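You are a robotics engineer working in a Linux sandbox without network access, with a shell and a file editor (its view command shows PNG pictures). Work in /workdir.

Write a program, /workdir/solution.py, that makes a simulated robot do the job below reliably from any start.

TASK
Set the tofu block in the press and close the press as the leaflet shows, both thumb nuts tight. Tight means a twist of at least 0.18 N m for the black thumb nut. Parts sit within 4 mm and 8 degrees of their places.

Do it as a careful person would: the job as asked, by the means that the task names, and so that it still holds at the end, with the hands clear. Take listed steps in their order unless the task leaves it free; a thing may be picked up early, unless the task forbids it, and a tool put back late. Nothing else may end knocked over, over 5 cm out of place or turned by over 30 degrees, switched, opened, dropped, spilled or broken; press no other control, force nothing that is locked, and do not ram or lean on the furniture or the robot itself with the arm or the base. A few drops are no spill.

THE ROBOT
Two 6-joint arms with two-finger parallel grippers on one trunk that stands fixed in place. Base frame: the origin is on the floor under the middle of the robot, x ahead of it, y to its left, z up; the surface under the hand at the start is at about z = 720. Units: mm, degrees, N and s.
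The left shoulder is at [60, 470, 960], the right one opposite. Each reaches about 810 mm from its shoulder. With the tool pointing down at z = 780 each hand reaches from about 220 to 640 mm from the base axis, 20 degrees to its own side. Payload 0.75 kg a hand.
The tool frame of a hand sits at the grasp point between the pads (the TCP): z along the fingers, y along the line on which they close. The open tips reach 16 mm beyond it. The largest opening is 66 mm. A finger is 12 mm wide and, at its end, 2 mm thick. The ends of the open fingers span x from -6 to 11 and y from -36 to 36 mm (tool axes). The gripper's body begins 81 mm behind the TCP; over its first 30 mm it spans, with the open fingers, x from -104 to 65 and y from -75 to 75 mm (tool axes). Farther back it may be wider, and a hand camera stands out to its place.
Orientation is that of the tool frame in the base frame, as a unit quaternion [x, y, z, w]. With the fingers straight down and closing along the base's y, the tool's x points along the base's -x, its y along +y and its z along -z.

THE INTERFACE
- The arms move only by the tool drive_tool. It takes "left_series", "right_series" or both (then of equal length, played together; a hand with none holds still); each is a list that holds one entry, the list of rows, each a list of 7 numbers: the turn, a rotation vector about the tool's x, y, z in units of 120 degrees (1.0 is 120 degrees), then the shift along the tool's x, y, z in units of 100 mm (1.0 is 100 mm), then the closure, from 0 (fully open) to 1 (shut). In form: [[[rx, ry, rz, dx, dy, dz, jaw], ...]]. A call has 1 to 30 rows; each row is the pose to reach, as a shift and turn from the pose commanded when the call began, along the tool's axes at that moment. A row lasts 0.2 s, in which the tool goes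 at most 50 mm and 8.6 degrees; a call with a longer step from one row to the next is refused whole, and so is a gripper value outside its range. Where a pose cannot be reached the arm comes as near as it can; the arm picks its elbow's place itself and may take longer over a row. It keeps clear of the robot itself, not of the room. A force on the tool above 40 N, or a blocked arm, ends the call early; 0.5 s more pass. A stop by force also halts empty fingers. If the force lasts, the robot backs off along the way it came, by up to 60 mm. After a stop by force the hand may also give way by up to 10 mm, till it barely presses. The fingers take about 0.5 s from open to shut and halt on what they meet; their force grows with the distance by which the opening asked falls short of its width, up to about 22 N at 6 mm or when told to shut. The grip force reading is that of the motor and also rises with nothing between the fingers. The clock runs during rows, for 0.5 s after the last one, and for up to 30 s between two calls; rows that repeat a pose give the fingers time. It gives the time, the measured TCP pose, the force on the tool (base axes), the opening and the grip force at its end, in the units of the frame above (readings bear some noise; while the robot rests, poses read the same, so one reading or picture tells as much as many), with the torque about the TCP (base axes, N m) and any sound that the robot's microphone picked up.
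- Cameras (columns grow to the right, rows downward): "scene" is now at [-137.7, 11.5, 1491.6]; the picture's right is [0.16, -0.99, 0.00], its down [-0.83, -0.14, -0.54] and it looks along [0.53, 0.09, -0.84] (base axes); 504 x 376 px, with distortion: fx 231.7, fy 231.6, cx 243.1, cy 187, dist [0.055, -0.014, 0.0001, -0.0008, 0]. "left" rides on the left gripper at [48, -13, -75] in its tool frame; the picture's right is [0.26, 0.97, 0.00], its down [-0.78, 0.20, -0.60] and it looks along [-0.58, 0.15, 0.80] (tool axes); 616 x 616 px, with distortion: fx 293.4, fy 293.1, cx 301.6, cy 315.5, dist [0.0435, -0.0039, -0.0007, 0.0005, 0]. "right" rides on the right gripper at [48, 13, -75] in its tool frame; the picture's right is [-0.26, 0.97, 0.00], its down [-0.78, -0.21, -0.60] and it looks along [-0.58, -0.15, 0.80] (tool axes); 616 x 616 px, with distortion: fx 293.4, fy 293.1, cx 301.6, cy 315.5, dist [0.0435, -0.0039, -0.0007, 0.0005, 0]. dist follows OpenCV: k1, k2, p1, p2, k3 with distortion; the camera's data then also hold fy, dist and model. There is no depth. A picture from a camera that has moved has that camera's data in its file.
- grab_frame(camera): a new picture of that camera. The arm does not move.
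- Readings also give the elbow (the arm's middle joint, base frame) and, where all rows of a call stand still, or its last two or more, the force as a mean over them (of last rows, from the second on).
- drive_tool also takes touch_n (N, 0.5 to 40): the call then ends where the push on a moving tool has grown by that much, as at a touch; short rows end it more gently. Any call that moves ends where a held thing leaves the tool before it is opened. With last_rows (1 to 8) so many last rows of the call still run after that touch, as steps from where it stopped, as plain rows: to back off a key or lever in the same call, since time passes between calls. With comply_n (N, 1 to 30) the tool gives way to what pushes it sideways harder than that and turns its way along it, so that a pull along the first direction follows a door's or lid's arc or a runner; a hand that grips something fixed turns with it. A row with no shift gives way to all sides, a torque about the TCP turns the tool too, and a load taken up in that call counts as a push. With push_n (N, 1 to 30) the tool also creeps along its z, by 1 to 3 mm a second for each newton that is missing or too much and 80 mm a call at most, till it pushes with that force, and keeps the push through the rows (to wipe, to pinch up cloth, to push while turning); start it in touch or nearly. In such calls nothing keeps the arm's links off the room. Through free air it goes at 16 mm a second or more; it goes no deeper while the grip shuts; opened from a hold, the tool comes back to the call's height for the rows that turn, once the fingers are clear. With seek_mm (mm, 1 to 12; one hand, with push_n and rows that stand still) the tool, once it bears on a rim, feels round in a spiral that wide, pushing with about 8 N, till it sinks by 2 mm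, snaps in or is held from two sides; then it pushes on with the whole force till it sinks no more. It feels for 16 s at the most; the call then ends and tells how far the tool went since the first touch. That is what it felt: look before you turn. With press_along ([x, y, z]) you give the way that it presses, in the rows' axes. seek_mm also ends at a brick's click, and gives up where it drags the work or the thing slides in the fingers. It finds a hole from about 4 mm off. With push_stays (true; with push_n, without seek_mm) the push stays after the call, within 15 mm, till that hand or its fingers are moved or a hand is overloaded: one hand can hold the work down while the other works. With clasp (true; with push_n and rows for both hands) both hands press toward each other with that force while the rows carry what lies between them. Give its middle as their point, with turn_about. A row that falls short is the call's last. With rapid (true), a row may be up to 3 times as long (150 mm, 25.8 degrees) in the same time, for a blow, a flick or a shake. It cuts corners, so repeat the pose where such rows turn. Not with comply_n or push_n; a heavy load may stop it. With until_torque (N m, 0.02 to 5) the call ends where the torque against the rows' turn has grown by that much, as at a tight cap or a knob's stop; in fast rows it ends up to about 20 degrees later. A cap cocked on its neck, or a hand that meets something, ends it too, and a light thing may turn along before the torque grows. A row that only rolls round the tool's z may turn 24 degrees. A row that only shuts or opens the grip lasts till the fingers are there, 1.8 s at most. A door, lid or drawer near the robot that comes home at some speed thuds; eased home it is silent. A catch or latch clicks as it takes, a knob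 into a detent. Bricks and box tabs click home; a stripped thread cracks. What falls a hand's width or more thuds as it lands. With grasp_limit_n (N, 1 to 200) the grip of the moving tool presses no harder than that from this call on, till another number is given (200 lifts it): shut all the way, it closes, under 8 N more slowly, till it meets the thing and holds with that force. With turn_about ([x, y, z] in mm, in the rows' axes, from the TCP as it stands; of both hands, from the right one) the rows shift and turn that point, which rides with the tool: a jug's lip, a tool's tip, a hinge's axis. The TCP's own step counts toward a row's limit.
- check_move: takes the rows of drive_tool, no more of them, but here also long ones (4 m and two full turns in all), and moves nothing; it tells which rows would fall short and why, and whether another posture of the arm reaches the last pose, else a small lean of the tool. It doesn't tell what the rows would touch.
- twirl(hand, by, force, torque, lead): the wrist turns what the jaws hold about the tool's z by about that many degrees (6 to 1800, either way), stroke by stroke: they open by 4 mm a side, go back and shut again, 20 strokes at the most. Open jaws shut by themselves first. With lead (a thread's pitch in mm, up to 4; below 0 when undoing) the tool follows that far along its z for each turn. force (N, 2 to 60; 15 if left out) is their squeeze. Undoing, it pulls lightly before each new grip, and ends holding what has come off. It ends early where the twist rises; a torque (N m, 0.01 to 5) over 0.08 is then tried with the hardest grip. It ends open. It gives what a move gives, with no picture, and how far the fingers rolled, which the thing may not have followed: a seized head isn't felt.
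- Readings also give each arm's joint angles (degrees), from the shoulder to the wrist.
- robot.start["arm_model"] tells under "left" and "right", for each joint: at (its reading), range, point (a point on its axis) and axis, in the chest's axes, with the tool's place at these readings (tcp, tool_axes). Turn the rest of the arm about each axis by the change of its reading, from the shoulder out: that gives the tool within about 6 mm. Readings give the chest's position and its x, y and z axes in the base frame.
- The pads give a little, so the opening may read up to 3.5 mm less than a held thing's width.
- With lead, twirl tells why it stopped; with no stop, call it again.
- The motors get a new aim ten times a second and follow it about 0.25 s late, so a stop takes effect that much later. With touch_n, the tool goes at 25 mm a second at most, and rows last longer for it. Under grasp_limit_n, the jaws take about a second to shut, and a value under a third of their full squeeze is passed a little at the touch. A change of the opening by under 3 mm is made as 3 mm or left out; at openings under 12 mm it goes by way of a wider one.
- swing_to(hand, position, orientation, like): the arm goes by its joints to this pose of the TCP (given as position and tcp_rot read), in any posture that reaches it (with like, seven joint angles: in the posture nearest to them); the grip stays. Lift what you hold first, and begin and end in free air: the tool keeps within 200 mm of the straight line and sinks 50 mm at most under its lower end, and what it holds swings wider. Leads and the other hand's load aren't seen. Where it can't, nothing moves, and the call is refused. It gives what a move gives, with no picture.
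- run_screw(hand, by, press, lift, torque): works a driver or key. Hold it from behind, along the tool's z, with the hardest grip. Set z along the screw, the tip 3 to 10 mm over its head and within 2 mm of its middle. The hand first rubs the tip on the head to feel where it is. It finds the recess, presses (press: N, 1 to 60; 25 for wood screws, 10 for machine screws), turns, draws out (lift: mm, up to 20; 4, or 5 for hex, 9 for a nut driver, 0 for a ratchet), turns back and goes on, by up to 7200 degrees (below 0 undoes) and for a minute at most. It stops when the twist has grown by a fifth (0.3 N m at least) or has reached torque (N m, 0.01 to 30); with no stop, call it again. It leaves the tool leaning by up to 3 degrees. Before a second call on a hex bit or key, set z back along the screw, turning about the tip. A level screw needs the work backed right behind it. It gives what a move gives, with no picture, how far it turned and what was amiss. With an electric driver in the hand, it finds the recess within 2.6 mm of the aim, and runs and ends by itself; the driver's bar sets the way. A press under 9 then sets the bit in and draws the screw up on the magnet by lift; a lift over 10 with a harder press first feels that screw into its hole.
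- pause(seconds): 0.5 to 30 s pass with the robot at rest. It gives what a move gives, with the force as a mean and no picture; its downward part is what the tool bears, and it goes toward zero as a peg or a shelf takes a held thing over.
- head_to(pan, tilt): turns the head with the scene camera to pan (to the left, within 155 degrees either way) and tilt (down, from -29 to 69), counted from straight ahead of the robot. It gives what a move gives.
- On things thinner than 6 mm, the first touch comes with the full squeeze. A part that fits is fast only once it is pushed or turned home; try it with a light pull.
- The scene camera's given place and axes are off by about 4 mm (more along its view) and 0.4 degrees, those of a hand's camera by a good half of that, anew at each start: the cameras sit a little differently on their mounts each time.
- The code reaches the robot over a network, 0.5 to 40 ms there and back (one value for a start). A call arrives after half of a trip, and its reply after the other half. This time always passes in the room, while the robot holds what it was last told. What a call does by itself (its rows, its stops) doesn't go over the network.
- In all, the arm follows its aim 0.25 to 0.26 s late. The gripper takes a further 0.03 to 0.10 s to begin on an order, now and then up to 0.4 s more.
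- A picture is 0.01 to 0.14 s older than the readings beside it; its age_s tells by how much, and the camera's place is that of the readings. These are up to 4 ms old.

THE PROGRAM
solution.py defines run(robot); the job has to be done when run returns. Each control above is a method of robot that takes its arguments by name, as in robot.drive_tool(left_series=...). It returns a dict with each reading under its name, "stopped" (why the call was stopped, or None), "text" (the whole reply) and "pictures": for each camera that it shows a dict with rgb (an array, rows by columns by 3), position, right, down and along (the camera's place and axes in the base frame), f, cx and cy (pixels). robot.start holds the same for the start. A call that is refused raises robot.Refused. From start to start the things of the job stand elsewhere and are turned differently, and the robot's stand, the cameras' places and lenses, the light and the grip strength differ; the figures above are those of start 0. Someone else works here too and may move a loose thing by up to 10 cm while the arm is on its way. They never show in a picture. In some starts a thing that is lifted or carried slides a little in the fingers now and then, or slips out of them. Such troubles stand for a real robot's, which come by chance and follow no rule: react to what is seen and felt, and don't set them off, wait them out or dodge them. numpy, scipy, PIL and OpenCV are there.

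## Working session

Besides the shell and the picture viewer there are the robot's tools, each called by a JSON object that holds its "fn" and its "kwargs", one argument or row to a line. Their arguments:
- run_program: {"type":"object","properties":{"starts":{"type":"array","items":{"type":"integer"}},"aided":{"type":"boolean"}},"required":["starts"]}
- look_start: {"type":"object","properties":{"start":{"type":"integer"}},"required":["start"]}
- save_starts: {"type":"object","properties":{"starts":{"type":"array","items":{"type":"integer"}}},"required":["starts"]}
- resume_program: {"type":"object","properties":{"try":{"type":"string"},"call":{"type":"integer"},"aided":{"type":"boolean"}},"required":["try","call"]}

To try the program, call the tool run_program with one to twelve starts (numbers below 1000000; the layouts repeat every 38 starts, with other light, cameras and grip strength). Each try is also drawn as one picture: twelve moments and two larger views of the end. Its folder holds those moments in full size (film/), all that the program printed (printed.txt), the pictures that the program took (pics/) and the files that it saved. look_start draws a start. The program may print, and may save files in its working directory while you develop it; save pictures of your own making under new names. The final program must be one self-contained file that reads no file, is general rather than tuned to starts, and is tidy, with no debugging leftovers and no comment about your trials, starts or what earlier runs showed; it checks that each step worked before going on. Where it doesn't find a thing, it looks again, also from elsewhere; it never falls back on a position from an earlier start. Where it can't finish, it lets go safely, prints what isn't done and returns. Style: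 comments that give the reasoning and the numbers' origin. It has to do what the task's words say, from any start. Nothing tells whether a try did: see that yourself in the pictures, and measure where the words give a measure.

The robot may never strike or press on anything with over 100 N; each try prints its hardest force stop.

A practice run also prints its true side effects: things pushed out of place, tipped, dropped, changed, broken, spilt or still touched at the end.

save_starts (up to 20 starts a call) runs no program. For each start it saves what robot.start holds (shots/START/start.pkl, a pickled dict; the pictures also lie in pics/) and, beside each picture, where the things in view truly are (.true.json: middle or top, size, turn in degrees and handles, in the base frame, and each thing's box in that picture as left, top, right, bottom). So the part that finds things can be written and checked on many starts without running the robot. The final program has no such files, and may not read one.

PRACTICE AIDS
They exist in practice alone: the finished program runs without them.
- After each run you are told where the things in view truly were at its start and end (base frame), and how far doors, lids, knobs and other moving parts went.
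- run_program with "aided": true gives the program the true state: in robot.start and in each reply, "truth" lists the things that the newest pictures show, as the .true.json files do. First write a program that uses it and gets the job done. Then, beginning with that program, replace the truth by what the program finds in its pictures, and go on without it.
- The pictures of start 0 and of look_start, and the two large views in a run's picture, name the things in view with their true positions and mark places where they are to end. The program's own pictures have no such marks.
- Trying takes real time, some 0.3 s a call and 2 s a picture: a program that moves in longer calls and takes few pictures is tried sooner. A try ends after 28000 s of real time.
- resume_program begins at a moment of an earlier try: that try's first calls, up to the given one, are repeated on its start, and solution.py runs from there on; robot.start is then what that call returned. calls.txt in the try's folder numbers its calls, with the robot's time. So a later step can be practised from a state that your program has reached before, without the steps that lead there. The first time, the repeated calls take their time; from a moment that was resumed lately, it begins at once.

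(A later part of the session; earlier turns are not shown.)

```bash
cd /workdir && cat vis0.py && ls runs shots/0 shots/0/pics && cat shots/0/pics/*scene.true.json
```

```text
exec(open('/workdir/src/a_geo.py').read())
import pickle
np.set_printoptions(precision=2, suppress=True, linewidth=200)
def rect(hx, hy, cx=0, cy=0): return np.array([[hx, hy], [-hx, hy], [-hx, -hy], [hx, -hy]], float) + [cx, cy]
def circle(r, cx=0, cy=0, n=24):
    a = np.arange(n) * 2 * np.pi / n
    return np.c_[cx + r * np.cos(a), cy + r * np.sin(a)]
def rounded(hx, hy, r):
    out = []
    for k, (x, y) in enumerate(rect(hx - r, hy - r)):
        a = np.radians(90 * k + np.arange(4) * 30); out += list(np.c_[x + r * np.cos(a), y + r * np.sin(a)])
    return np.array(out)
class Shape:
    def __init__(s, tone):
        s.tone = np.array(tone, float); s.lines = []; s.rods = []; s.solids = []
    def loop(s, poly, z):
        P = np.c_[poly, np.full(len(poly), z)]
        s.lines += list(zip(P, np.roll(P, -1, 0)))
    def path(s, P):
        P = np.array(P, float); s.lines += list(zip(P[:-1], P[1:]))
    def uprights(s, poly, z0, z1):
        s.lines += [(np.r_[p, z0], np.r_[p, z1]) for p in poly]
    def rod(s, a, b, r): s.rods.append((np.array(a, float), np.array(b, float), r))
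    def solid(s, poly, z0, z1):
        e = np.roll(poly, -1, 0) - poly
        n = unit(np.c_[e[:, 1], -e[:, 0], np.zeros(len(e))])
        s.solids.append((np.r_[n, [[0, 0, 1], [0, 0, -1]]], np.r_[(n[:, :2] * poly).sum(1), z1, -z0]))
    def segments(s, eye):
        out = list(s.lines)
        for a, b, r in s.rods:
            t = unit(b - a); v = eye - a; v = v - t * (v @ t); d = np.linalg.norm(v); v /= d
            c = min(r / d, 1.); w = np.cross(t, v) * np.sqrt(1 - c * c)
            out += [(a + r * (c * v + k * w), b + r * (c * v + k * w)) for k in (1, -1)]
        return np.array(out)
    def cast(s, eye, D):
        best = np.full(len(D), np.inf)
        for n, d in s.solids:
            k = D @ n.T; k[np.abs(k) < 1e-9] = 1e-9
            t = (d - n @ eye) / k
            t0 = np.where(k < 0, t, -np.inf).max(1); t1 = np.where(k > 0, t, np.inf).min(1)
            best = np.where((t0 < t1) & (t0 > 0), np.minimum(best, t0), best)
        return best
GREEN, WOOD, WHITE, BLACK, CREAM = (-.5, 1, -.5), (1, 0, -1), (.33, .33, .33), (-.33, -.33, -.33), (.7, .5, -.9)
PAR = dict(
 base=dict(rc=6, rim=18, wall=3.5, floor=6, post=77, pr=4, top=107, boss=8, bossz=13, ex=55, ew=4, ey=16, rh=5, sy=35, sx0=24, sx1=42),
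 basket=dict(wall=3, slot=16, sill=14, floor=3, dx=16, dy=22),
 tofu=dict(r=2), plate=dict(t=5, hx=30, hy=8), bar=dict(hole=5, post=77), collar=dict(hole=5),
 nut=dict(r0=17, r6=1, z0=8, z1=21, ch=1.5, boss=11))
def make(name, **k):
    p = type('P', (), {**PAR[name], **k})
    if name == 'base':
        s = Shape(GREEN); o = rounded(100, 58, p.rc)
        s.loop(o, 0); s.loop(o, p.rim); s.loop(rect(100 - p.wall, 58 - p.wall), p.rim)
        s.solid(o, 0, p.floor)
        for k in (1, -1):
            s.solid(rect(p.wall / 2, 55, k * (100 - p.wall / 2)), 0, p.rim); s.solid(rect(97, p.wall / 2, 0, k * (58 - p.wall / 2)), 0, p.rim)
            s.rod((k * p.post, 0, p.bossz), (k * p.post, 0, p.top - 1), p.pr); s.solid(circle(p.pr - .2, k * p.post, 0, 12), 0, p.top - 1)
            s.loop(circle(p.pr - 1, k * p.post), p.top); s.solid(circle(p.pr - 1, k * p.post, 0, 12), 0, p.top)
            s.loop(circle(p.boss, k * p.post), p.bossz); s.solid(circle(p.boss, k * p.post, 0, 12), 0, p.bossz)
            for r in [rect(p.ew / 2, p.ey, k * (p.ex + p.ew / 2))] + [rect((p.sx1 - p.sx0) / 2, p.ew / 2, k * (p.sx0 + p.sx1) / 2, j * (p.sy + p.ew / 2)) for j in (1, -1)]:
                s.loop(r, p.floor); s.loop(r, p.floor + p.rh); s.solid(r, 0, p.floor + p.rh)
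    elif name == 'basket':
        s = Shape(WHITE); w = p.wall
        s.loop(rect(53, 33), 0); s.uprights(rect(53, 33), 0, 46); s.solid(rect(53, 33), 0, p.floor)
        for k in (1, -1):
            s.solid(rect(w / 2, 33, k * (53 - w / 2)), 0, 46); s.solid(rect(53, w / 2, 0, k * (33 - w / 2)), 0, p.sill)
            for j in (1, -1): s.solid(rect((53 - p.slot) / 2, w / 2, k * (53 + p.slot) / 2, j * (33 - w / 2)), 0, 46)
            for x, y in ((53, 33), (53 - w, 33 - w)):
                s.path([(0, y, p.sill), (k * p.slot, y, p.sill), (k * p.slot, y, 46), (k * x, y, 46), (k * x, -y, 46), (k * p.slot, -y, 46), (k * p.slot, -y, p.sill), (0, -y, p.sill)])
    elif name == 'tofu':
        s = Shape(CREAM); r = p.r; c = rect(48 - r, 28 - r)
        for a, b in zip(c, np.roll(c, -1, 0)):
            s.rod((*a, r), (*b, r), r); s.rod((*a, 36 - r), (*b, 36 - r), r); s.rod((*a, r), (*a, 36 - r), r)
        s.solid(rect(48 - r * .3, 28 - r * .3), r * .3, 36 - r * .3)
    elif name == 'plate':
        s = Shape(GREEN)
        for o, z0, z1 in ((rect(49, 29), 0, p.t), (rect(p.hx, p.hy), p.t, 28)):
            s.loop(o, z0); s.loop(o, z1); s.uprights(o, z0, z1); s.solid(o, z0, z1)
    elif name == 'bar':
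        s = Shape(WOOD); o = rect(94, 15)
        s.loop(o, 0); s.loop(o, 12); s.uprights(o, 0, 12); s.solid(o, 0, 12)
        for k in (1, -1): s.loop(circle(p.hole, k * p.post), 12)
    elif name == 'collar':
        s = Shape(WHITE); o = circle(12.03, n=32)
        s.loop(o, 0); s.loop(o, 10); s.loop(circle(p.hole), 10); s.rod((0, 0, 0), (0, 0, 10), 12); s.solid(circle(12, n=32), 0, 10)
    elif name == 'nut':
        s = Shape(BLACK); a = np.arange(48) * np.pi / 24; u = np.c_[np.cos(a), np.sin(a)]; r = (p.r0 + p.r6 * np.cos(6 * a))[:, None]
        s.loop(u * r, p.z0); s.loop(u * r, p.z1); s.loop(u * (r - p.ch), 23); s.loop(circle(p.boss), 0); s.rod((0, 0, 0), (0, 0, p.z0), p.boss)
        for c in circle(p.r0 + p.r6 - 5, n=6): s.rod((*c, p.z0), (*c, p.z1), 5); s.solid(circle(4.9, *c, 12), p.z0, p.z1)
        s.solid(circle(p.r0 - p.r6 - .1), p.z0, p.z1); s.solid(circle(p.r0 - p.r6 - p.ch), p.z0, 23); s.solid(circle(p.boss - .1), 0, p.z0)
    return s
class Pic:
    def __init__(s, pic):
        s.rgb = pic['rgb']; s.img = cv2.GaussianBlur(pic['rgb'].astype(np.float32), (0, 0), 0.6)
        s.f = np.array([pic['f'], pic['fy']]); s.c = np.array([pic['cx'], pic['cy']]); s.k = pic['dist']
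        s.T = pose(pic['position'], Rotation.from_matrix(np.c_[pic['right'], pic['down'], pic['along']]).as_matrix())
    def project(s, P):
        x, y = P[..., 0] / P[..., 2], P[..., 1] / P[..., 2]; r2 = x * x + y * y; k1, k2, p1, p2, _ = s.k
        g = 1 + k1 * r2 + k2 * r2 * r2
        return np.stack([x * g + 2 * p1 * x * y + p2 * (r2 + 2 * x * x), y * g + p1 * (r2 + 2 * y * y) + 2 * p2 * x * y], -1) * s.f + s.c
def samples(pic, shape, T, others=(), gap=4):
    """T: object in camera"""
    eye = inv(T)[:3, 3]; S = shape.segments(eye); C = apply(T, S)
    L = np.linalg.norm(S[:, 1] - S[:, 0], axis=1) * pic.f[0] / np.maximum(C[:, :, 2].mean(1), 30)
    n = np.maximum(1, np.round(L / gap)).astype(int)
    seg = np.repeat(np.arange(len(S)), n); fr = np.concatenate([(np.arange(m) + .5) / m for m in n])
    A, B = C[seg, 0], C[seg, 1]; P = A + (B - A) * fr[:, None]
    ok = (P[:, 2] > 20) & (np.hypot(P[:, 0], P[:, 1]) < 1.6 * P[:, 2])
    seg, fr, P, t = seg[ok], fr[ok], P[ok], unit(B - A)[ok]
    uv = pic.project(P); d = unit(pic.project(P + .1 * t) - uv); nr = np.c_[-d[:, 1], d[:, 0]]
    h, w = pic.img.shape[:2]
    ok = (uv[:, 0] > 4) & (uv[:, 0] < w - 5) & (uv[:, 1] > 4) & (uv[:, 1] < h - 5)
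    side = unit(np.cross(P, t)); side *= np.sign(((pic.project(P + .1 * side) - uv) * nr).sum(1))[:, None]
    dist = np.linalg.norm(P, axis=1); own = []; free = []
    for k in (1, -1):
        D = unit(P + k * side * np.maximum(.35, dist / 400)[:, None])
        o = shape.cast(eye, D @ T[:3, :3]); e = np.full(len(D), np.inf)
        for sh, To in others: e = np.minimum(e, sh.cast(inv(To)[:3, 3], D @ To[:3, :3]))
        own.append(np.isfinite(o) & (o < e)); free.append(np.minimum(o, e) - dist)
        ok &= e > dist - 1.5
    ok &= np.maximum(*free) > -0.8
    pol = own[0].astype(int) - own[1]
    isrod = seg >= len(shape.lines)
    ok &= ~isrod | (np.maximum(*free) > 4)
    return seg[ok], fr[ok], uv[ok], nr[ok], pol[ok]
def profile(pic, uv, nr, s):
    t = np.c_[nr[:, 1], -nr[:, 0]]; out = 0
    for k in (-1, 0, 1):
        g = (uv[:, None] + s[None, :, None] * nr[:, None] + k * t[:, None]).astype(np.float32)
        out = out + cv2.remap(pic.img, g[..., 0], g[..., 1], cv2.INTER_LINEAR, borderMode=cv2.BORDER_REPLICATE)
    return out / 3
def edges(pic, shape, uv, nr, pol, reach):
    s = np.arange(-reach - 1, reach + 1.01, .5); pr = profile(pic, uv, nr, s)
    d = pr[:, 2:] - pr[:, :-2]; m = np.linalg.norm(d, axis=2); s = s[1:-1]
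    tone = (d @ shape.tone) * pol[:, None]
    a, b, c = m[:, :-2], m[:, 1:-1], m[:, 2:]
    ok = (b >= a) & (b > c) & (b > 5) & ((pol[:, None] == 0) | (tone[:, 1:-1] > 2))
    off = s[1:-1] + .25 * (a - c) / np.minimum(a - 2 * b + c, -1e-6)
    sc = np.where(ok, np.sqrt(b) * np.exp(-.5 * (off / (.7 * reach)) ** 2), 0)
    j = sc.argmax(1); i = np.arange(len(j))
    return off[i, j], sc[i, j] > 0, b[i, j]
def truth_poses(truth):
    names = {'tofu press base': 'base', 'press basket': 'basket', 'tofu block': 'tofu', 'pressing plate': 'plate', 'cross bar': 'bar', 'white collar': 'collar', 'black thumb nut': 'nut'}
    return [(names[t['name']], flat(*t['centre'][:2], t['foot_top_z'][0], t['yaw'])) for t in truth if t['name'] in names]
def draw(pic, items, scale=1, base=None):
    im = cv2.resize(pic.rgb[:, :, ::-1], None, fx=scale, fy=scale, interpolation=cv2.INTER_CUBIC) if base is None else base
    for k, (sh, T) in enumerate(items):
        seg, fr, uv, nr, pol = samples(pic, sh, T, items[:k] + items[k + 1:], 3)
        for p, q in zip((uv + .5) * scale - .5, pol): cv2.circle(im, tuple(np.round(p * 16).astype(int)), 12, (0, 0, 255) if q else (255, 0, 0), -1, cv2.LINE_AA, 4)
    return im
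def darkmask(pic):
    g = pic.img.max(2); m = ((g < 75) & (g - pic.img.min(2) < 25)).astype(np.uint8)
    m = cv2.morphologyEx(m, cv2.MORPH_OPEN, np.ones((5, 5)))
    n, lab, st, _ = cv2.connectedComponentsWithStats(m)
    return cv2.dilate(np.isin(lab, [i for i in range(1, n) if st[i, 4] > 15000]).astype(np.uint8), np.ones((9, 9))) > 0
def gather(pic, items, Tc, gap=4):
    cam = [(sh, inv(Tc) @ T) for sh, T in items]; out = []
    for k, (sh, T) in enumerate(cam):
        if np.linalg.norm(T[:3, 3]) > 700: continue
        seg, fr, uv, nr, pol = samples(pic, sh, T, cam[:k] + cam[k + 1:], gap)
        ok = ~pic.mask[uv[:, 1].astype(int), uv[:, 0].astype(int)]
        if ok.sum() > 3: out.append((k, seg[ok], fr[ok], uv[ok], nr[ok], pol[ok]))
    return out
def pts(sh, T, seg, fr):
    S = sh.segments(inv(T)[:3, 3])[seg]
    return apply(T, S[:, 0] + (S[:, 1] - S[:, 0]) * fr[:, None])
def camfit(pic, items, Tc, coarse=True, reaches=(10, 7, 5, 3, 3, 2)):
    pic.mask = darkmask(pic)
    if coarse:
        im = cv2.GaussianBlur(pic.img, (0, 0), 3); gx, gy = cv2.Sobel(im, -1, 1, 0) / 8, cv2.Sobel(im, -1, 0, 1) / 8
        gx[pic.mask] = 0; gy[pic.mask] = 0
        G = gather(pic, items, Tc, 8)
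        P = np.concatenate([pts(items[k][0], inv(Tc) @ items[k][1], seg, fr)[pol != 0] for k, seg, fr, uv, nr, pol in G])
        N = np.concatenate([(nr * pol[:, None])[pol != 0] for k, seg, fr, uv, nr, pol in G])
        To = np.concatenate([np.tile(items[k][0].tone, ((pol != 0).sum(), 1)) for k, seg, fr, uv, nr, pol in G])
        a = np.arange(-6, 6.1, .75); V = np.array(np.meshgrid(a, a, a[::2])).reshape(3, -1).T
        Q = np.einsum('kij,nj->kni', Rotation.from_rotvec(V, degrees=True).as_matrix(), P)
        uv = np.clip(np.round(pic.project(Q)).astype(int), 0, 615)
        r = ((gx[uv[..., 1], uv[..., 0]] * N[:, :1] + gy[uv[..., 1], uv[..., 0]] * N[:, 1:]) * To).sum(2)
        Tc = Tc @ inv(from_six(np.r_[0, 0, 0, V[np.tanh(r / 3).mean(1).argmax()]]))
    T0 = Tc
    for reach in reaches:
        G = gather(pic, items, Tc); P = []; U = []; N = []
        for k, seg, fr, uv, nr, pol in G:
            off, ok, _ = edges(pic, items[k][0], uv, nr, pol, reach)
            if reach > 4: ok &= pol != 0
            P.append(pts(items[k][0], inv(Tc) @ items[k][1], seg, fr)[ok]); U.append((uv + nr * off[:, None])[ok]); N.append(nr[ok])
        P, U, N = map(np.concatenate, (P, U, N)); D = np.eye(4)
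        for it in range(5):
            Q = apply(D, P); r = ((pic.project(Q) - U) * N).sum(1)
            J = np.array([((pic.project(apply(from_six(np.eye(6)[j] * .01), Q)) - U) * N).sum(1) - r for j in range(6)]).T / .01
            w = 1 / (1 + (r / (reach * .15)) ** 2)
            H = J.T @ (J * w[:, None]) + np.diag([.05] * 3 + [1] * 3)
            D = from_six(-np.linalg.solve(H, J.T @ (w * r))) @ D
        Tc = Tc @ inv(D)
    return Tc, np.median(np.abs(r)), len(r)
runs:
002_start1
004_start0
005_start0
006_start0
007_start1
007_start2
008_start1
009_start2
009_start4

shots/0:
pics
start.pkl

shots/0/pics:
000_left.json
000_left.png
000_left.true.json
000_right.json
000_right.png
000_right.true.json
000_scene.json
000_scene.png
000_scene.true.json
{"time_s": 0.0, "things": [{"name": "press basket", "centre": [526.0, 248.0, 752.0], "size": [106.0, 66.0, 46.0], "yaw": 97.0, "tilt": 0, "foot_top_z": [729.0, 775.0], "box": [199, 136, 226, 156]}, {"name": "tofu block", "centre": [319.0, 313.0, 747.0], "size": [96.0, 56.0, 36.0], "yaw": 51.0, "tilt": 0, "foot_top_z": [729.0, 765.0], "box": [170, 170, 197, 198]}, {"name": "pressing plate", "centre": [298.0, 106.0, 743.0], "size": [98.0, 58.0, 28.0], "yaw": -117.0, "tilt": 0, "foot_top_z": [729.0, 757.0], "box": [222, 186, 251, 211]}, {"name": "cross bar", "centre": [437.0, -205.0, 745.0], "size": [188.0, 30.0, 12.0], "yaw": -90.0, "tilt": 0, "foot_top_z": [739.0, 751.0], "box": [296, 171, 346, 185]}, {"name": "white collar", "centre": [387.0, -370.0, 725.0], "size": [24.0, 24.0, 10.0], "yaw": -101.0, "tilt": 0, "foot_top_z": [720.0, 730.0], "box": [359, 193, 368, 201]}, {"name": "white collar", "centre": [361.0, -273.0, 734.0], "size": [24.0, 24.0, 10.0], "yaw": 171.0, "tilt": 0, "foot_top_z": [729.0, 739.0], "box": [335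, 194, 342, 202]}, {"name": "black thumb nut", "centre": [309.0, -34.0, 740.0], "size": [36.0, 31.0, 23.0], "yaw": -139.0, "tilt": 0, "foot_top_z": [729.0, 752.0], "box": [269, 194, 278, 205]}, {"name": "black thumb nut", "centre": [294.0, -255.0, 740.0], "size": [36.0, 31.0, 23.0], "yaw": -162.0, "tilt": 0, "foot_top_z": [729.0, 752.0], "box": [330, 207, 341, 217]}, {"name": "grey prep board", "centre": [407.0, 20.0, 729.0], "size": [680.0, 330.0, 19.0], "yaw": -90.0, "tilt": 0, "foot_top_z": [720.0, 739.0], "box": [167, 138, 354, 230]}, {"name": "tofu press base", "centre": [487.0, 20.0, 782.0], "size": [200.0, 116.0, 107.0], "yaw": -90.0, "tilt": 0, "foot_top_z": [729.0, 836.0], "box": [239, 142, 290, 177]}]}
```

View /workdir/start0/pics/000_scene.png

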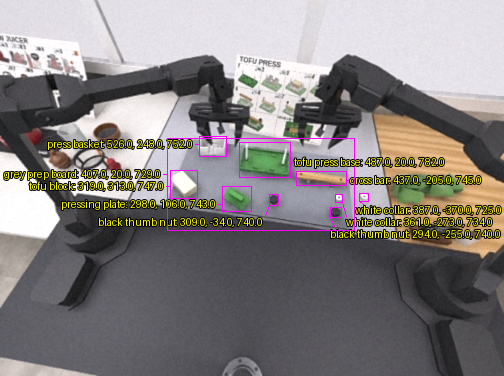

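```bash
cd /workdir && cat ml.py mont.py t3.py t4.py && python3 ml.py runs/006_start0 4 0.6 "range(0,24,2)" && cat runs/006_start0/calls.txt | head -20 && tail -20 runs/006_start0/printed.txt
```

```text
import sys,pickle,cv2
from mont import mont
log=pickle.load(open(sys.argv[1]+'/log.pkl','rb'))[0]
ims=[]
for i in eval(sys.argv[4]):
    im=cv2.rotate(log[i]['pic']['rgb'][:,:,::-1].copy(),cv2.ROTATE_180); cv2.putText(im,str(i),(5,25),0,0.9,(0,255,255),2); ims.append(im)
mont(ims,'v/a.png',int(sys.argv[2]),float(sys.argv[3]))
import sys,cv2,numpy as np
def mont(files,out,cols=3,scale=1.0,crop=None):
    ims=[]
    for f in files:
        im=cv2.imread(f) if isinstance(f,str) else f
        if crop: im=im[crop[1]:crop[3],crop[0]:crop[2]]
        if scale!=1: im=cv2.resize(im,None,fx=scale,fy=scale,interpolation=cv2.INTER_CUBIC if scale>1 else cv2.INTER_AREA)
        ims.append(im)
    h=max(i.shape[0] for i in ims); w=max(i.shape[1] for i in ims)
    rows=(len(ims)+cols-1)//cols
    M=np.zeros((rows*h,cols*w,3),np.uint8)
    for k,i in enumerate(ims):
        M[k//cols*h:k//cols*h+i.shape[0],k%cols*w:k%cols*w+i.shape[1]]=i
    cv2.imwrite(out,M)
if __name__=='__main__':
    out=sys.argv[1]; cols=int(sys.argv[2]); scale=float(sys.argv[3])
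    crop=None; files=sys.argv[4:]
    if ',' in files[0]: crop=[int(x) for x in files[0].split(',')]; files=files[1:]
    mont(files,out,cols,scale,crop)
from vis0 import *
from lib0 import fk,ik
from scipy.optimize import least_squares
log=pickle.load(open('runs/006_start0/log.pkl','rb'))[0]
cams,W,P=pickle.load(open('ba006.pkl','rb'))
def grav(q):
    q=np.radians(q); a=q[1]+np.radians(11.2); b=q[1]+q[2]
    _,R=fk('left',np.degrees(np.r_[0,q[1:]]))
    z=R[:,2]; f=np.array([np.sin(b),0,np.cos(b)])
    m=np.cross(z*0.09,[0,0,-1])*0.9*9.8
    ax5=turn('y',np.degrees(b))@turn('z',np.degrees(q[3]))@[0,1,0]
    t3=9.8*(0.9*.3+0.7*.17)*np.sin(b)+m[1]; t2=t3+9.8*(1.6*.306+.8*.2)*np.sin(a)
    return np.array([0,t2,t3,m@f,m@ax5,0])
for side in ('left','right'):
    ids=[i for i in cams if log[i]['side']==side and i not in(14,15,19,16,22,23,6,11)]
    D=[]
    for i in ids:
        r=log[i]['r'];T=pose(r[side+'_position'],Rotation.from_quat(r[side+'_tcp_rot']).as_matrix())
        q=ik(side,T[:3,3],T[:3,:3]); dq=wrap(q-ik(side,log[i]['cp'],log[i]['cR']))
        D.append((q,dq,inv(T)@Pic(log[i]['pic']).T,cams[i]))
    for mode in (0,1):
        def res(x,show=False):
            out=[]
            for (q,dq,X,C),i in zip(D,ids):
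                d=x[:6]+(x[12:18]*grav(q) if mode else 0)
                T=pose(*fk(side,q+d))@from_six(x[6:12])@X
                e=np.r_[C[:3,3]-T[:3,3],rotvec(C@inv(T))]
                if show:
                    Tt=C@inv(from_six(x[6:12])@X); print(i,e,'dj',wrap(ik(side,Tt[:3,3],Tt[:3,:3])-q-d),'lag',dq)
                out+=list(e/[1,1,1,.3,.3,.3])
            return np.r_[out,x[:6]/3,x[6:9]/2,x[9:12]/.3,x[12:]/2]
        x=least_squares(res,np.zeros(18),loss='soft_l1').x
        print(side,mode,x[:6],x[6:12],x[12:],np.std(res(x)[:-18].reshape(-1,6),0)*[1,1,1,.3,.3,.3])
    res(x,True)
from lib0 import *
import sys
def fuse(side,p,R,ja):
    s=-1 if side=='left' else 1
    qj=np.array([s*ja[0],ja[1],ja[3],s*ja[4],ja[5],s*ja[6]]); q=qj.copy()
    def res(q):
        pp,RR=fk(side,q); return np.r_[(pp-p)/.1,Rot.from_matrix(RR@R.T).as_rotvec(degrees=True)/.06,(q-qj)/.05]
    for it in range(2):
        r=res(q);J=np.array([res(q+np.eye(6)[j]*.01)-r for j in range(6)]).T/.01; q=q-np.linalg.lstsq(J,r,rcond=None)[0]
    return q,res(q)
for run in sys.argv[1:]:
  _,LL,RL=pickle.load(open(run+'/log.pkl','rb'))
  for side,G in (('left',LL),('right',RL)):
    print(run,side); q0=None; rs=[]
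    for cp,cR,p,R,t,ja in G:
        q,r=fuse(side,p,R,ja);qc=ik(side,cp,cR); rs.append(r)
        if q0 is None:q0=qc
        print(t,'%.1f'%((qc-q0)[1]/1.3),'q',q-q0,'lag',q-qc)
    print(np.mean(rs,0),np.std(rs,0))
1 1.8 s drive_tool
2 3.3 s drive_tool
3 3.4 s grab_frame
4 4.5 s drive_tool
5 4.5 s grab_frame
6 6.3 s drive_tool
7 6.3 s grab_frame
8 8.5 s drive_tool
9 8.5 s grab_frame
10 9.5 s drive_tool
11 9.5 s grab_frame
12 12.7 s drive_tool
13 14.0 s drive_tool
14 14.1 s grab_frame
15 15.4 s drive_tool
16 15.5 s grab_frame
17 17.0 s drive_tool
18 17.1 s grab_frame
19 18.6 s drive_tool
20 19.8 s drive_tool
l 35.6 [300. 250. 840.] err [-4.4  0.6 -7.1] dq [-0.43  1.08  0.26 -0.05 -0.17 -0.02] F [0.3, -0.2, -2.5] 65.9 
l 37.5 [300. 250. 950.] err [-1.2 -0.3 -7. ] dq [-0.16  1.05  0.21 -0.04 -0.21 -0.37] F [0.6, -0.9, -3.0] 65.9 
r 39.5 [ 420. -205.  850.] err [-2.7 -2.8  2.6] dq [-0.13 -0.91  0.99  0.11 -0.15 -0.07] F [-2.7, -2.2, 0.8] 65.9 
r 40.9 [ 400. -160.  800.] err [-0.1 -1.2  4.5] dq [-0.14 -0.67  0.2   0.12  0.41 -0.02] F [-2.5, -3.2, 0.8] 65.9 
r 43.0 [ 440. -260.  810.] err [-3.9  0.8 -8.8] dq [ 0.13  1.14  0.04  0.59 -0.1  -0.29] F [3.4, 1.7, -1.2] 65.9 
r 45.6 [ 340. -275.  790.] err [-1.8 -0.7 -4.8] dq [-0.16  0.95 -0.26  0.64  0.29 -0.54] F [2.9, 1.4, -2.5] 65.9 
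r 48.2 [ 290. -100.  830.] err [ 1.2 -1.5  5.5] dq [-0.23 -0.88  0.27 -0.04  0.25  0.16] F [-2.4, -2.7, -0.1] 65.9 
r 49.5 [300. -70. 790.] err [ 1.2 -1.3  5. ] dq [-0.14 -0.87  0.49 -0.19 -0.05  0.35] F [-1.3, -3.1, 0.8] 65.9 
r 51.3 [ 290. -100.  765.] err [-3.  -0.3 -5.8] dq [ 0.26  0.86 -0.34 -2.38  0.16  2.2 ] F [0.6, 2.6, -1.4] 65.9 
r 52.8 [290. -95. 765.] err [2.3 4.5 7.6] dq [ 0.08 -0.96 -0.51 -0.86 -0.57  0.99] F [0.7, 0.3, 1.0] 65.9 
r 54.3 [ 300. -100.  900.] err [  -9.7   -0.9 -105.7] dq [  -3.64    0.96   34.81  104.11  -56.43 -125.67] F [0.1, -0.1, -0.7] 65.9 
r 56.2 [340. -50. 900.] err [-34.4  -0.9 -67.1] dq [ -0.03 -11.23  43.01  42.3  -62.81 -59.83] F [-0.6, -1.5, -1.2] 65.9 
l 59.5 [340. 120. 860.] err [-1.9 -0.4  4.2] dq [-0.23 -0.8   0.33  0.15 -0.04 -0.48] F [-1.3, 1.5, 0.7] 65.9 
l 61.0 [260. 100. 860.] err [ 7.9  1.3 -5.9] dq [   2.79    1.37   -1.09 -233.66    0.3   238.35] F [1.8, -2.5, -1.7] 65.9 
r 64.1 [340. -50. 900.] err [-33.6   1.7 -64. ] dq [  0.01 -11.36  42.64  42.64 -62.71 -60.33] F [0.4, 0.7, -0.9] 65.9 
r 66.1 [340. -50. 900.] err [-32.9   2.3 -63.2] dq [ -0.08 -11.36  42.54  43.45 -62.66 -61.09] F [0.2, 0.3, -0.4] 65.9 
r 67.7 [340. -50. 900.] err [-32.7   2.5 -62.8] dq [ -0.16 -11.39  42.61  44.86 -62.7  -62.74] F [-0.3, 1.1, -0.1] 49.9 
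r 69.3 [340. -50. 900.] err [-32.2   1.5 -63. ] dq [ -0.15 -11.43  42.56  42.58 -62.66 -60.21] F [-0.1, -0.4, -1.0] 33.0 
r 70.9 [340. -50. 900.] err [-31.8   1.8 -62.6] dq [ -0.14 -11.46  42.65  43.41 -62.95 -61.3 ] F [-0.2, 0.6, 0.1] 17.0 
r 72.5 [340. -50. 900.] err [-32.1   3.1 -62. ] dq [ -0.15 -11.41  42.52  44.82 -62.8  -62.69] F [0.8, 1.4, -0.2] 0.0 
```

View /workdir/v/a.png

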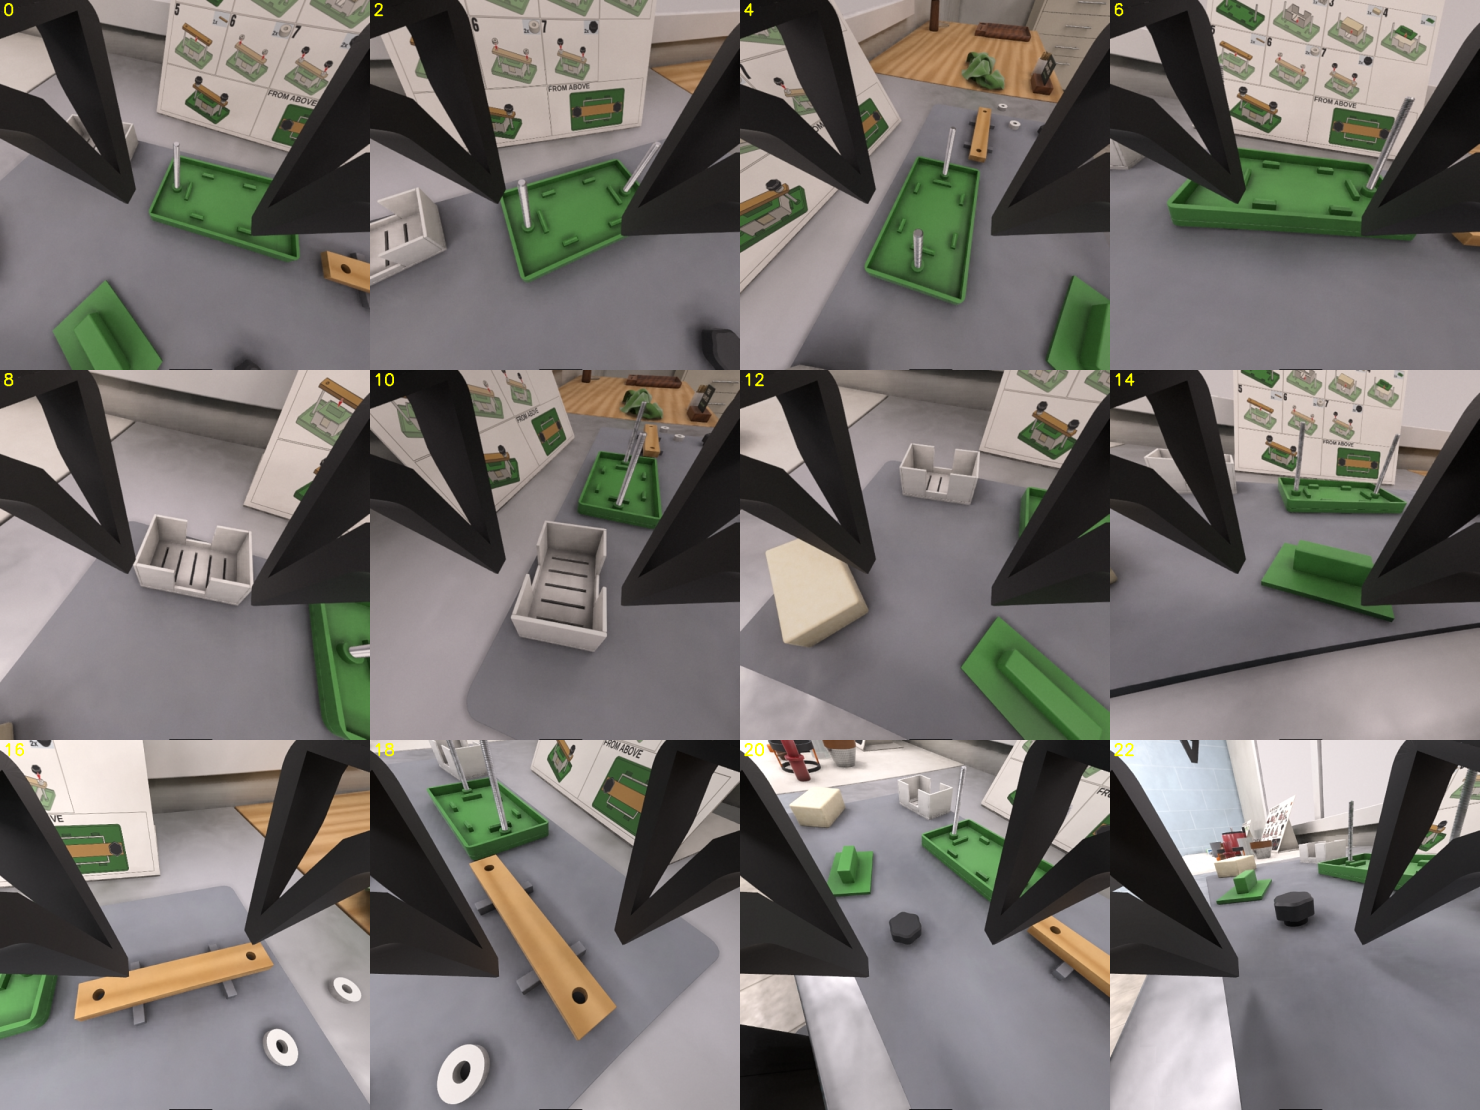

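```bash
cd /workdir && cat > lay.py <<'E'
import json,numpy as np
for s in range(38):
    T={}
    for c in ('scene','left','right'):
        for t in json.load(open(f'shots/{s}/pics/000_{c}.true.json'))['things']:
            T[(t['name'],tuple(t['centre']))]=t
    o=[]
    for nm,k in (('tofu press base','B'),('press basket','k'),('tofu block','t'),('pressing plate','p'),('white collar','c'),('black thumb nut','n')):
        for (n,c),t in T.items():
            if n==nm: o.append('%s(%d,%d%s)'%(k,c[0],c[1],',%d'%t['yaw'] if k in 'ktp' else '')+('_' if t['foot_top_z'][0]<728 else ''))
    print(s,' '.join(o))
E
python3 lay.py; python3 ml.py runs/006_start0 3 0.8 "[27,28,29,30,31,7]"
```

```text
0 B(487,20) k(526,248,97) t(319,313,51) p(298,106,-117) c(387,-370)_ c(361,-273) n(309,-34) n(294,-255)
1 B(487,20) k(459,257,-56) t(293,238,-109) p(358,57,-71) c(251,-188) c(362,-65) n(248,-290) n(359,-286)
2 B(487,20) k(492,259,-13) t(281,274,88) p(282,103,-20) c(502,159) c(360,-3) n(362,-184) n(252,-305)
3 B(587,20) k(602,281,-18) t(440,300,81) p(451,8,-159) c(358,44) c(575,-385)_ n(448,-146) n(372,-266)
4 B(487,70) k(525,265,-14) t(322,280,-90) p(298,176,0) c(274,-69) c(382,77) n(380,-77) n(537,-73)
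5 B(587,20) k(512,295,-89) t(405,289,87) p(621,198,-68) c(356,-197) c(389,43) n(353,-317) n(488,-123)
6 B(487,20) k(484,286,-99) t(326,327,-128) p(304,128,12) c(257,229) c(346,-50) n(497,-193) n(355,-365)_
7 B(487,20) k(505,188,-175) t(281,240,58) p(419,324,72) c(379,-53) c(485,-163) n(268,-193) n(367,-358)_
8 B(587,20) k(584,305,59) t(428,157,-132) p(465,-31,110) c(353,-44) c(398,-181) n(363,-132) n(618,-226)
9 B(587,20) k(520,307,-122) t(388,291,68) p(415,20,28) c(407,-358)_ c(624,-166) n(452,-145) n(605,-227)
10 B(537,20) k(548,248,-101) t(349,290,-36) p(332,108,47) c(404,-52) c(537,-127) n(319,-84) n(323,-194)
11 B(537,20) k(487,230,-90) t(576,238,-101) p(364,194,108) c(287,-105)_ c(406,-195) n(437,-27) n(390,43)
12 B(487,20) k(447,302,169) t(312,273,-54) p(336,91,59) c(282,-19) c(386,-282) n(256,-270) n(303,-109)
13 B(437,120) k(476,349,-61) t(300,356,-132) p(279,170,81) c(335,-120) c(273,-180) n(335,-59) n(474,-96)
14 B(487,20) k(453,253,-19) t(304,284,168) p(293,176,55) c(276,-130) c(512,-261) n(385,35) n(341,-288)
15 B(437,120) k(387,330,-90) t(281,257,-178) p(485,320,61) c(279,-225)_ c(265,176) n(281,53) n(301,-7)
16 B(587,20) k(384,311,-173) t(374,188,120) p(386,46,165) c(493,50) c(429,-355)_ n(383,-153) n(482,-210)
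17 B(487,20) k(428,197,85) t(279,208,-5) p(308,73,-32) c(266,-57) c(265,-231) n(298,-278) n(513,-166)
18 B(487,70) k(474,321,123) t(309,250,-24) p(287,94,-136) c(279,4) c(388,138) n(497,-87) n(518,-164)
19 B(487,70) k(515,247,-47) t(337,264,-136) p(285,102,177) c(375,-218) c(276,-21) n(533,-126) n(272,30)
20 B(487,70) k(481,321,171) t(292,342,-76) p(276,192,-122) c(293,48) c(366,-12) n(496,-234) n(261,-41)
21 B(487,20) k(510,209,-49) t(386,322,-122) p(350,80,-172) c(285,-147) c(380,-93) n(306,-284) n(265,-216)
22 B(537,20) k(515,230,-94) t(408,234,-176) p(428,62,-98) c(574,-228) c(368,166) n(309,102) n(306,-90)
23 B(487,20) k(494,199,-101) t(364,244,30) p(359,68,-17) c(268,108) c(394,-48) n(378,-126) n(256,-2)
24 B(537,20) k(543,291,9) t(371,202,-139) p(369,52,-111) c(327,-221) c(318,-359)_ n(550,-220) n(318,-51)
25 B(487,20) k(479,245,30) t(282,270,145) p(322,139,170) c(407,156) c(255,-186) n(263,-83) n(397,-40)
26 B(587,20) k(561,310,-83) t(386,302,14) p(384,98,-55) c(484,113) c(362,-122) n(382,-40) n(481,-200)
27 B(587,20) k(601,203,-40) t(392,285,123) p(418,-16,152) c(346,71) c(600,-247) n(358,-189) n(472,-366)_
28 B(537,20) k(537,293,-8) t(360,290,-113) p(341,91,50) c(421,-41) c(345,-186) n(294,-168) n(337,-250)
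29 B(487,20) k(398,235,140) t(291,227,93) p(359,71,42) c(386,-143) c(511,-157) n(266,-17) n(517,-247)
30 B(587,20) k(542,208,11) t(404,242,35) p(393,69,-2) c(353,-222) n(367,6) n(446,-117)
31 B(487,20) k(472,212,-49) t(328,269,83) p(338,127,93) c(332,-202) c(379,-197) n(257,68) n(253,-75)
32 B(487,20) k(463,265,-139) t(311,323,91) p(366,140,-179) c(371,-155) c(499,-263) n(255,36) n(505,-213)
33 B(487,20) k(443,295,71) t(321,271,105) p(317,137,89) c(375,-290) c(259,-246) n(330,-392)_ n(248,69)
34 B(587,20) k(522,318,66) t(382,252,-134) p(396,138,4) c(352,-308) c(386,-234) n(417,-386)_ n(433,-86)
35 B(487,20) k(383,104,90) t(344,269,-93) p(301,70,-90) c(376,4) c(259,-61) n(341,-95) n(347,-236)
36 B(587,-30) k(605,194,45) t(380,211,159) p(441,8,119) c(471,151) c(483,102) n(449,-300) n(357,-155)
37 B(437,70) k(475,312,0) t(296,315,92) p(282,92,-78) c(327,-86) c(466,207) n(228,-31) n(478,-74)
```

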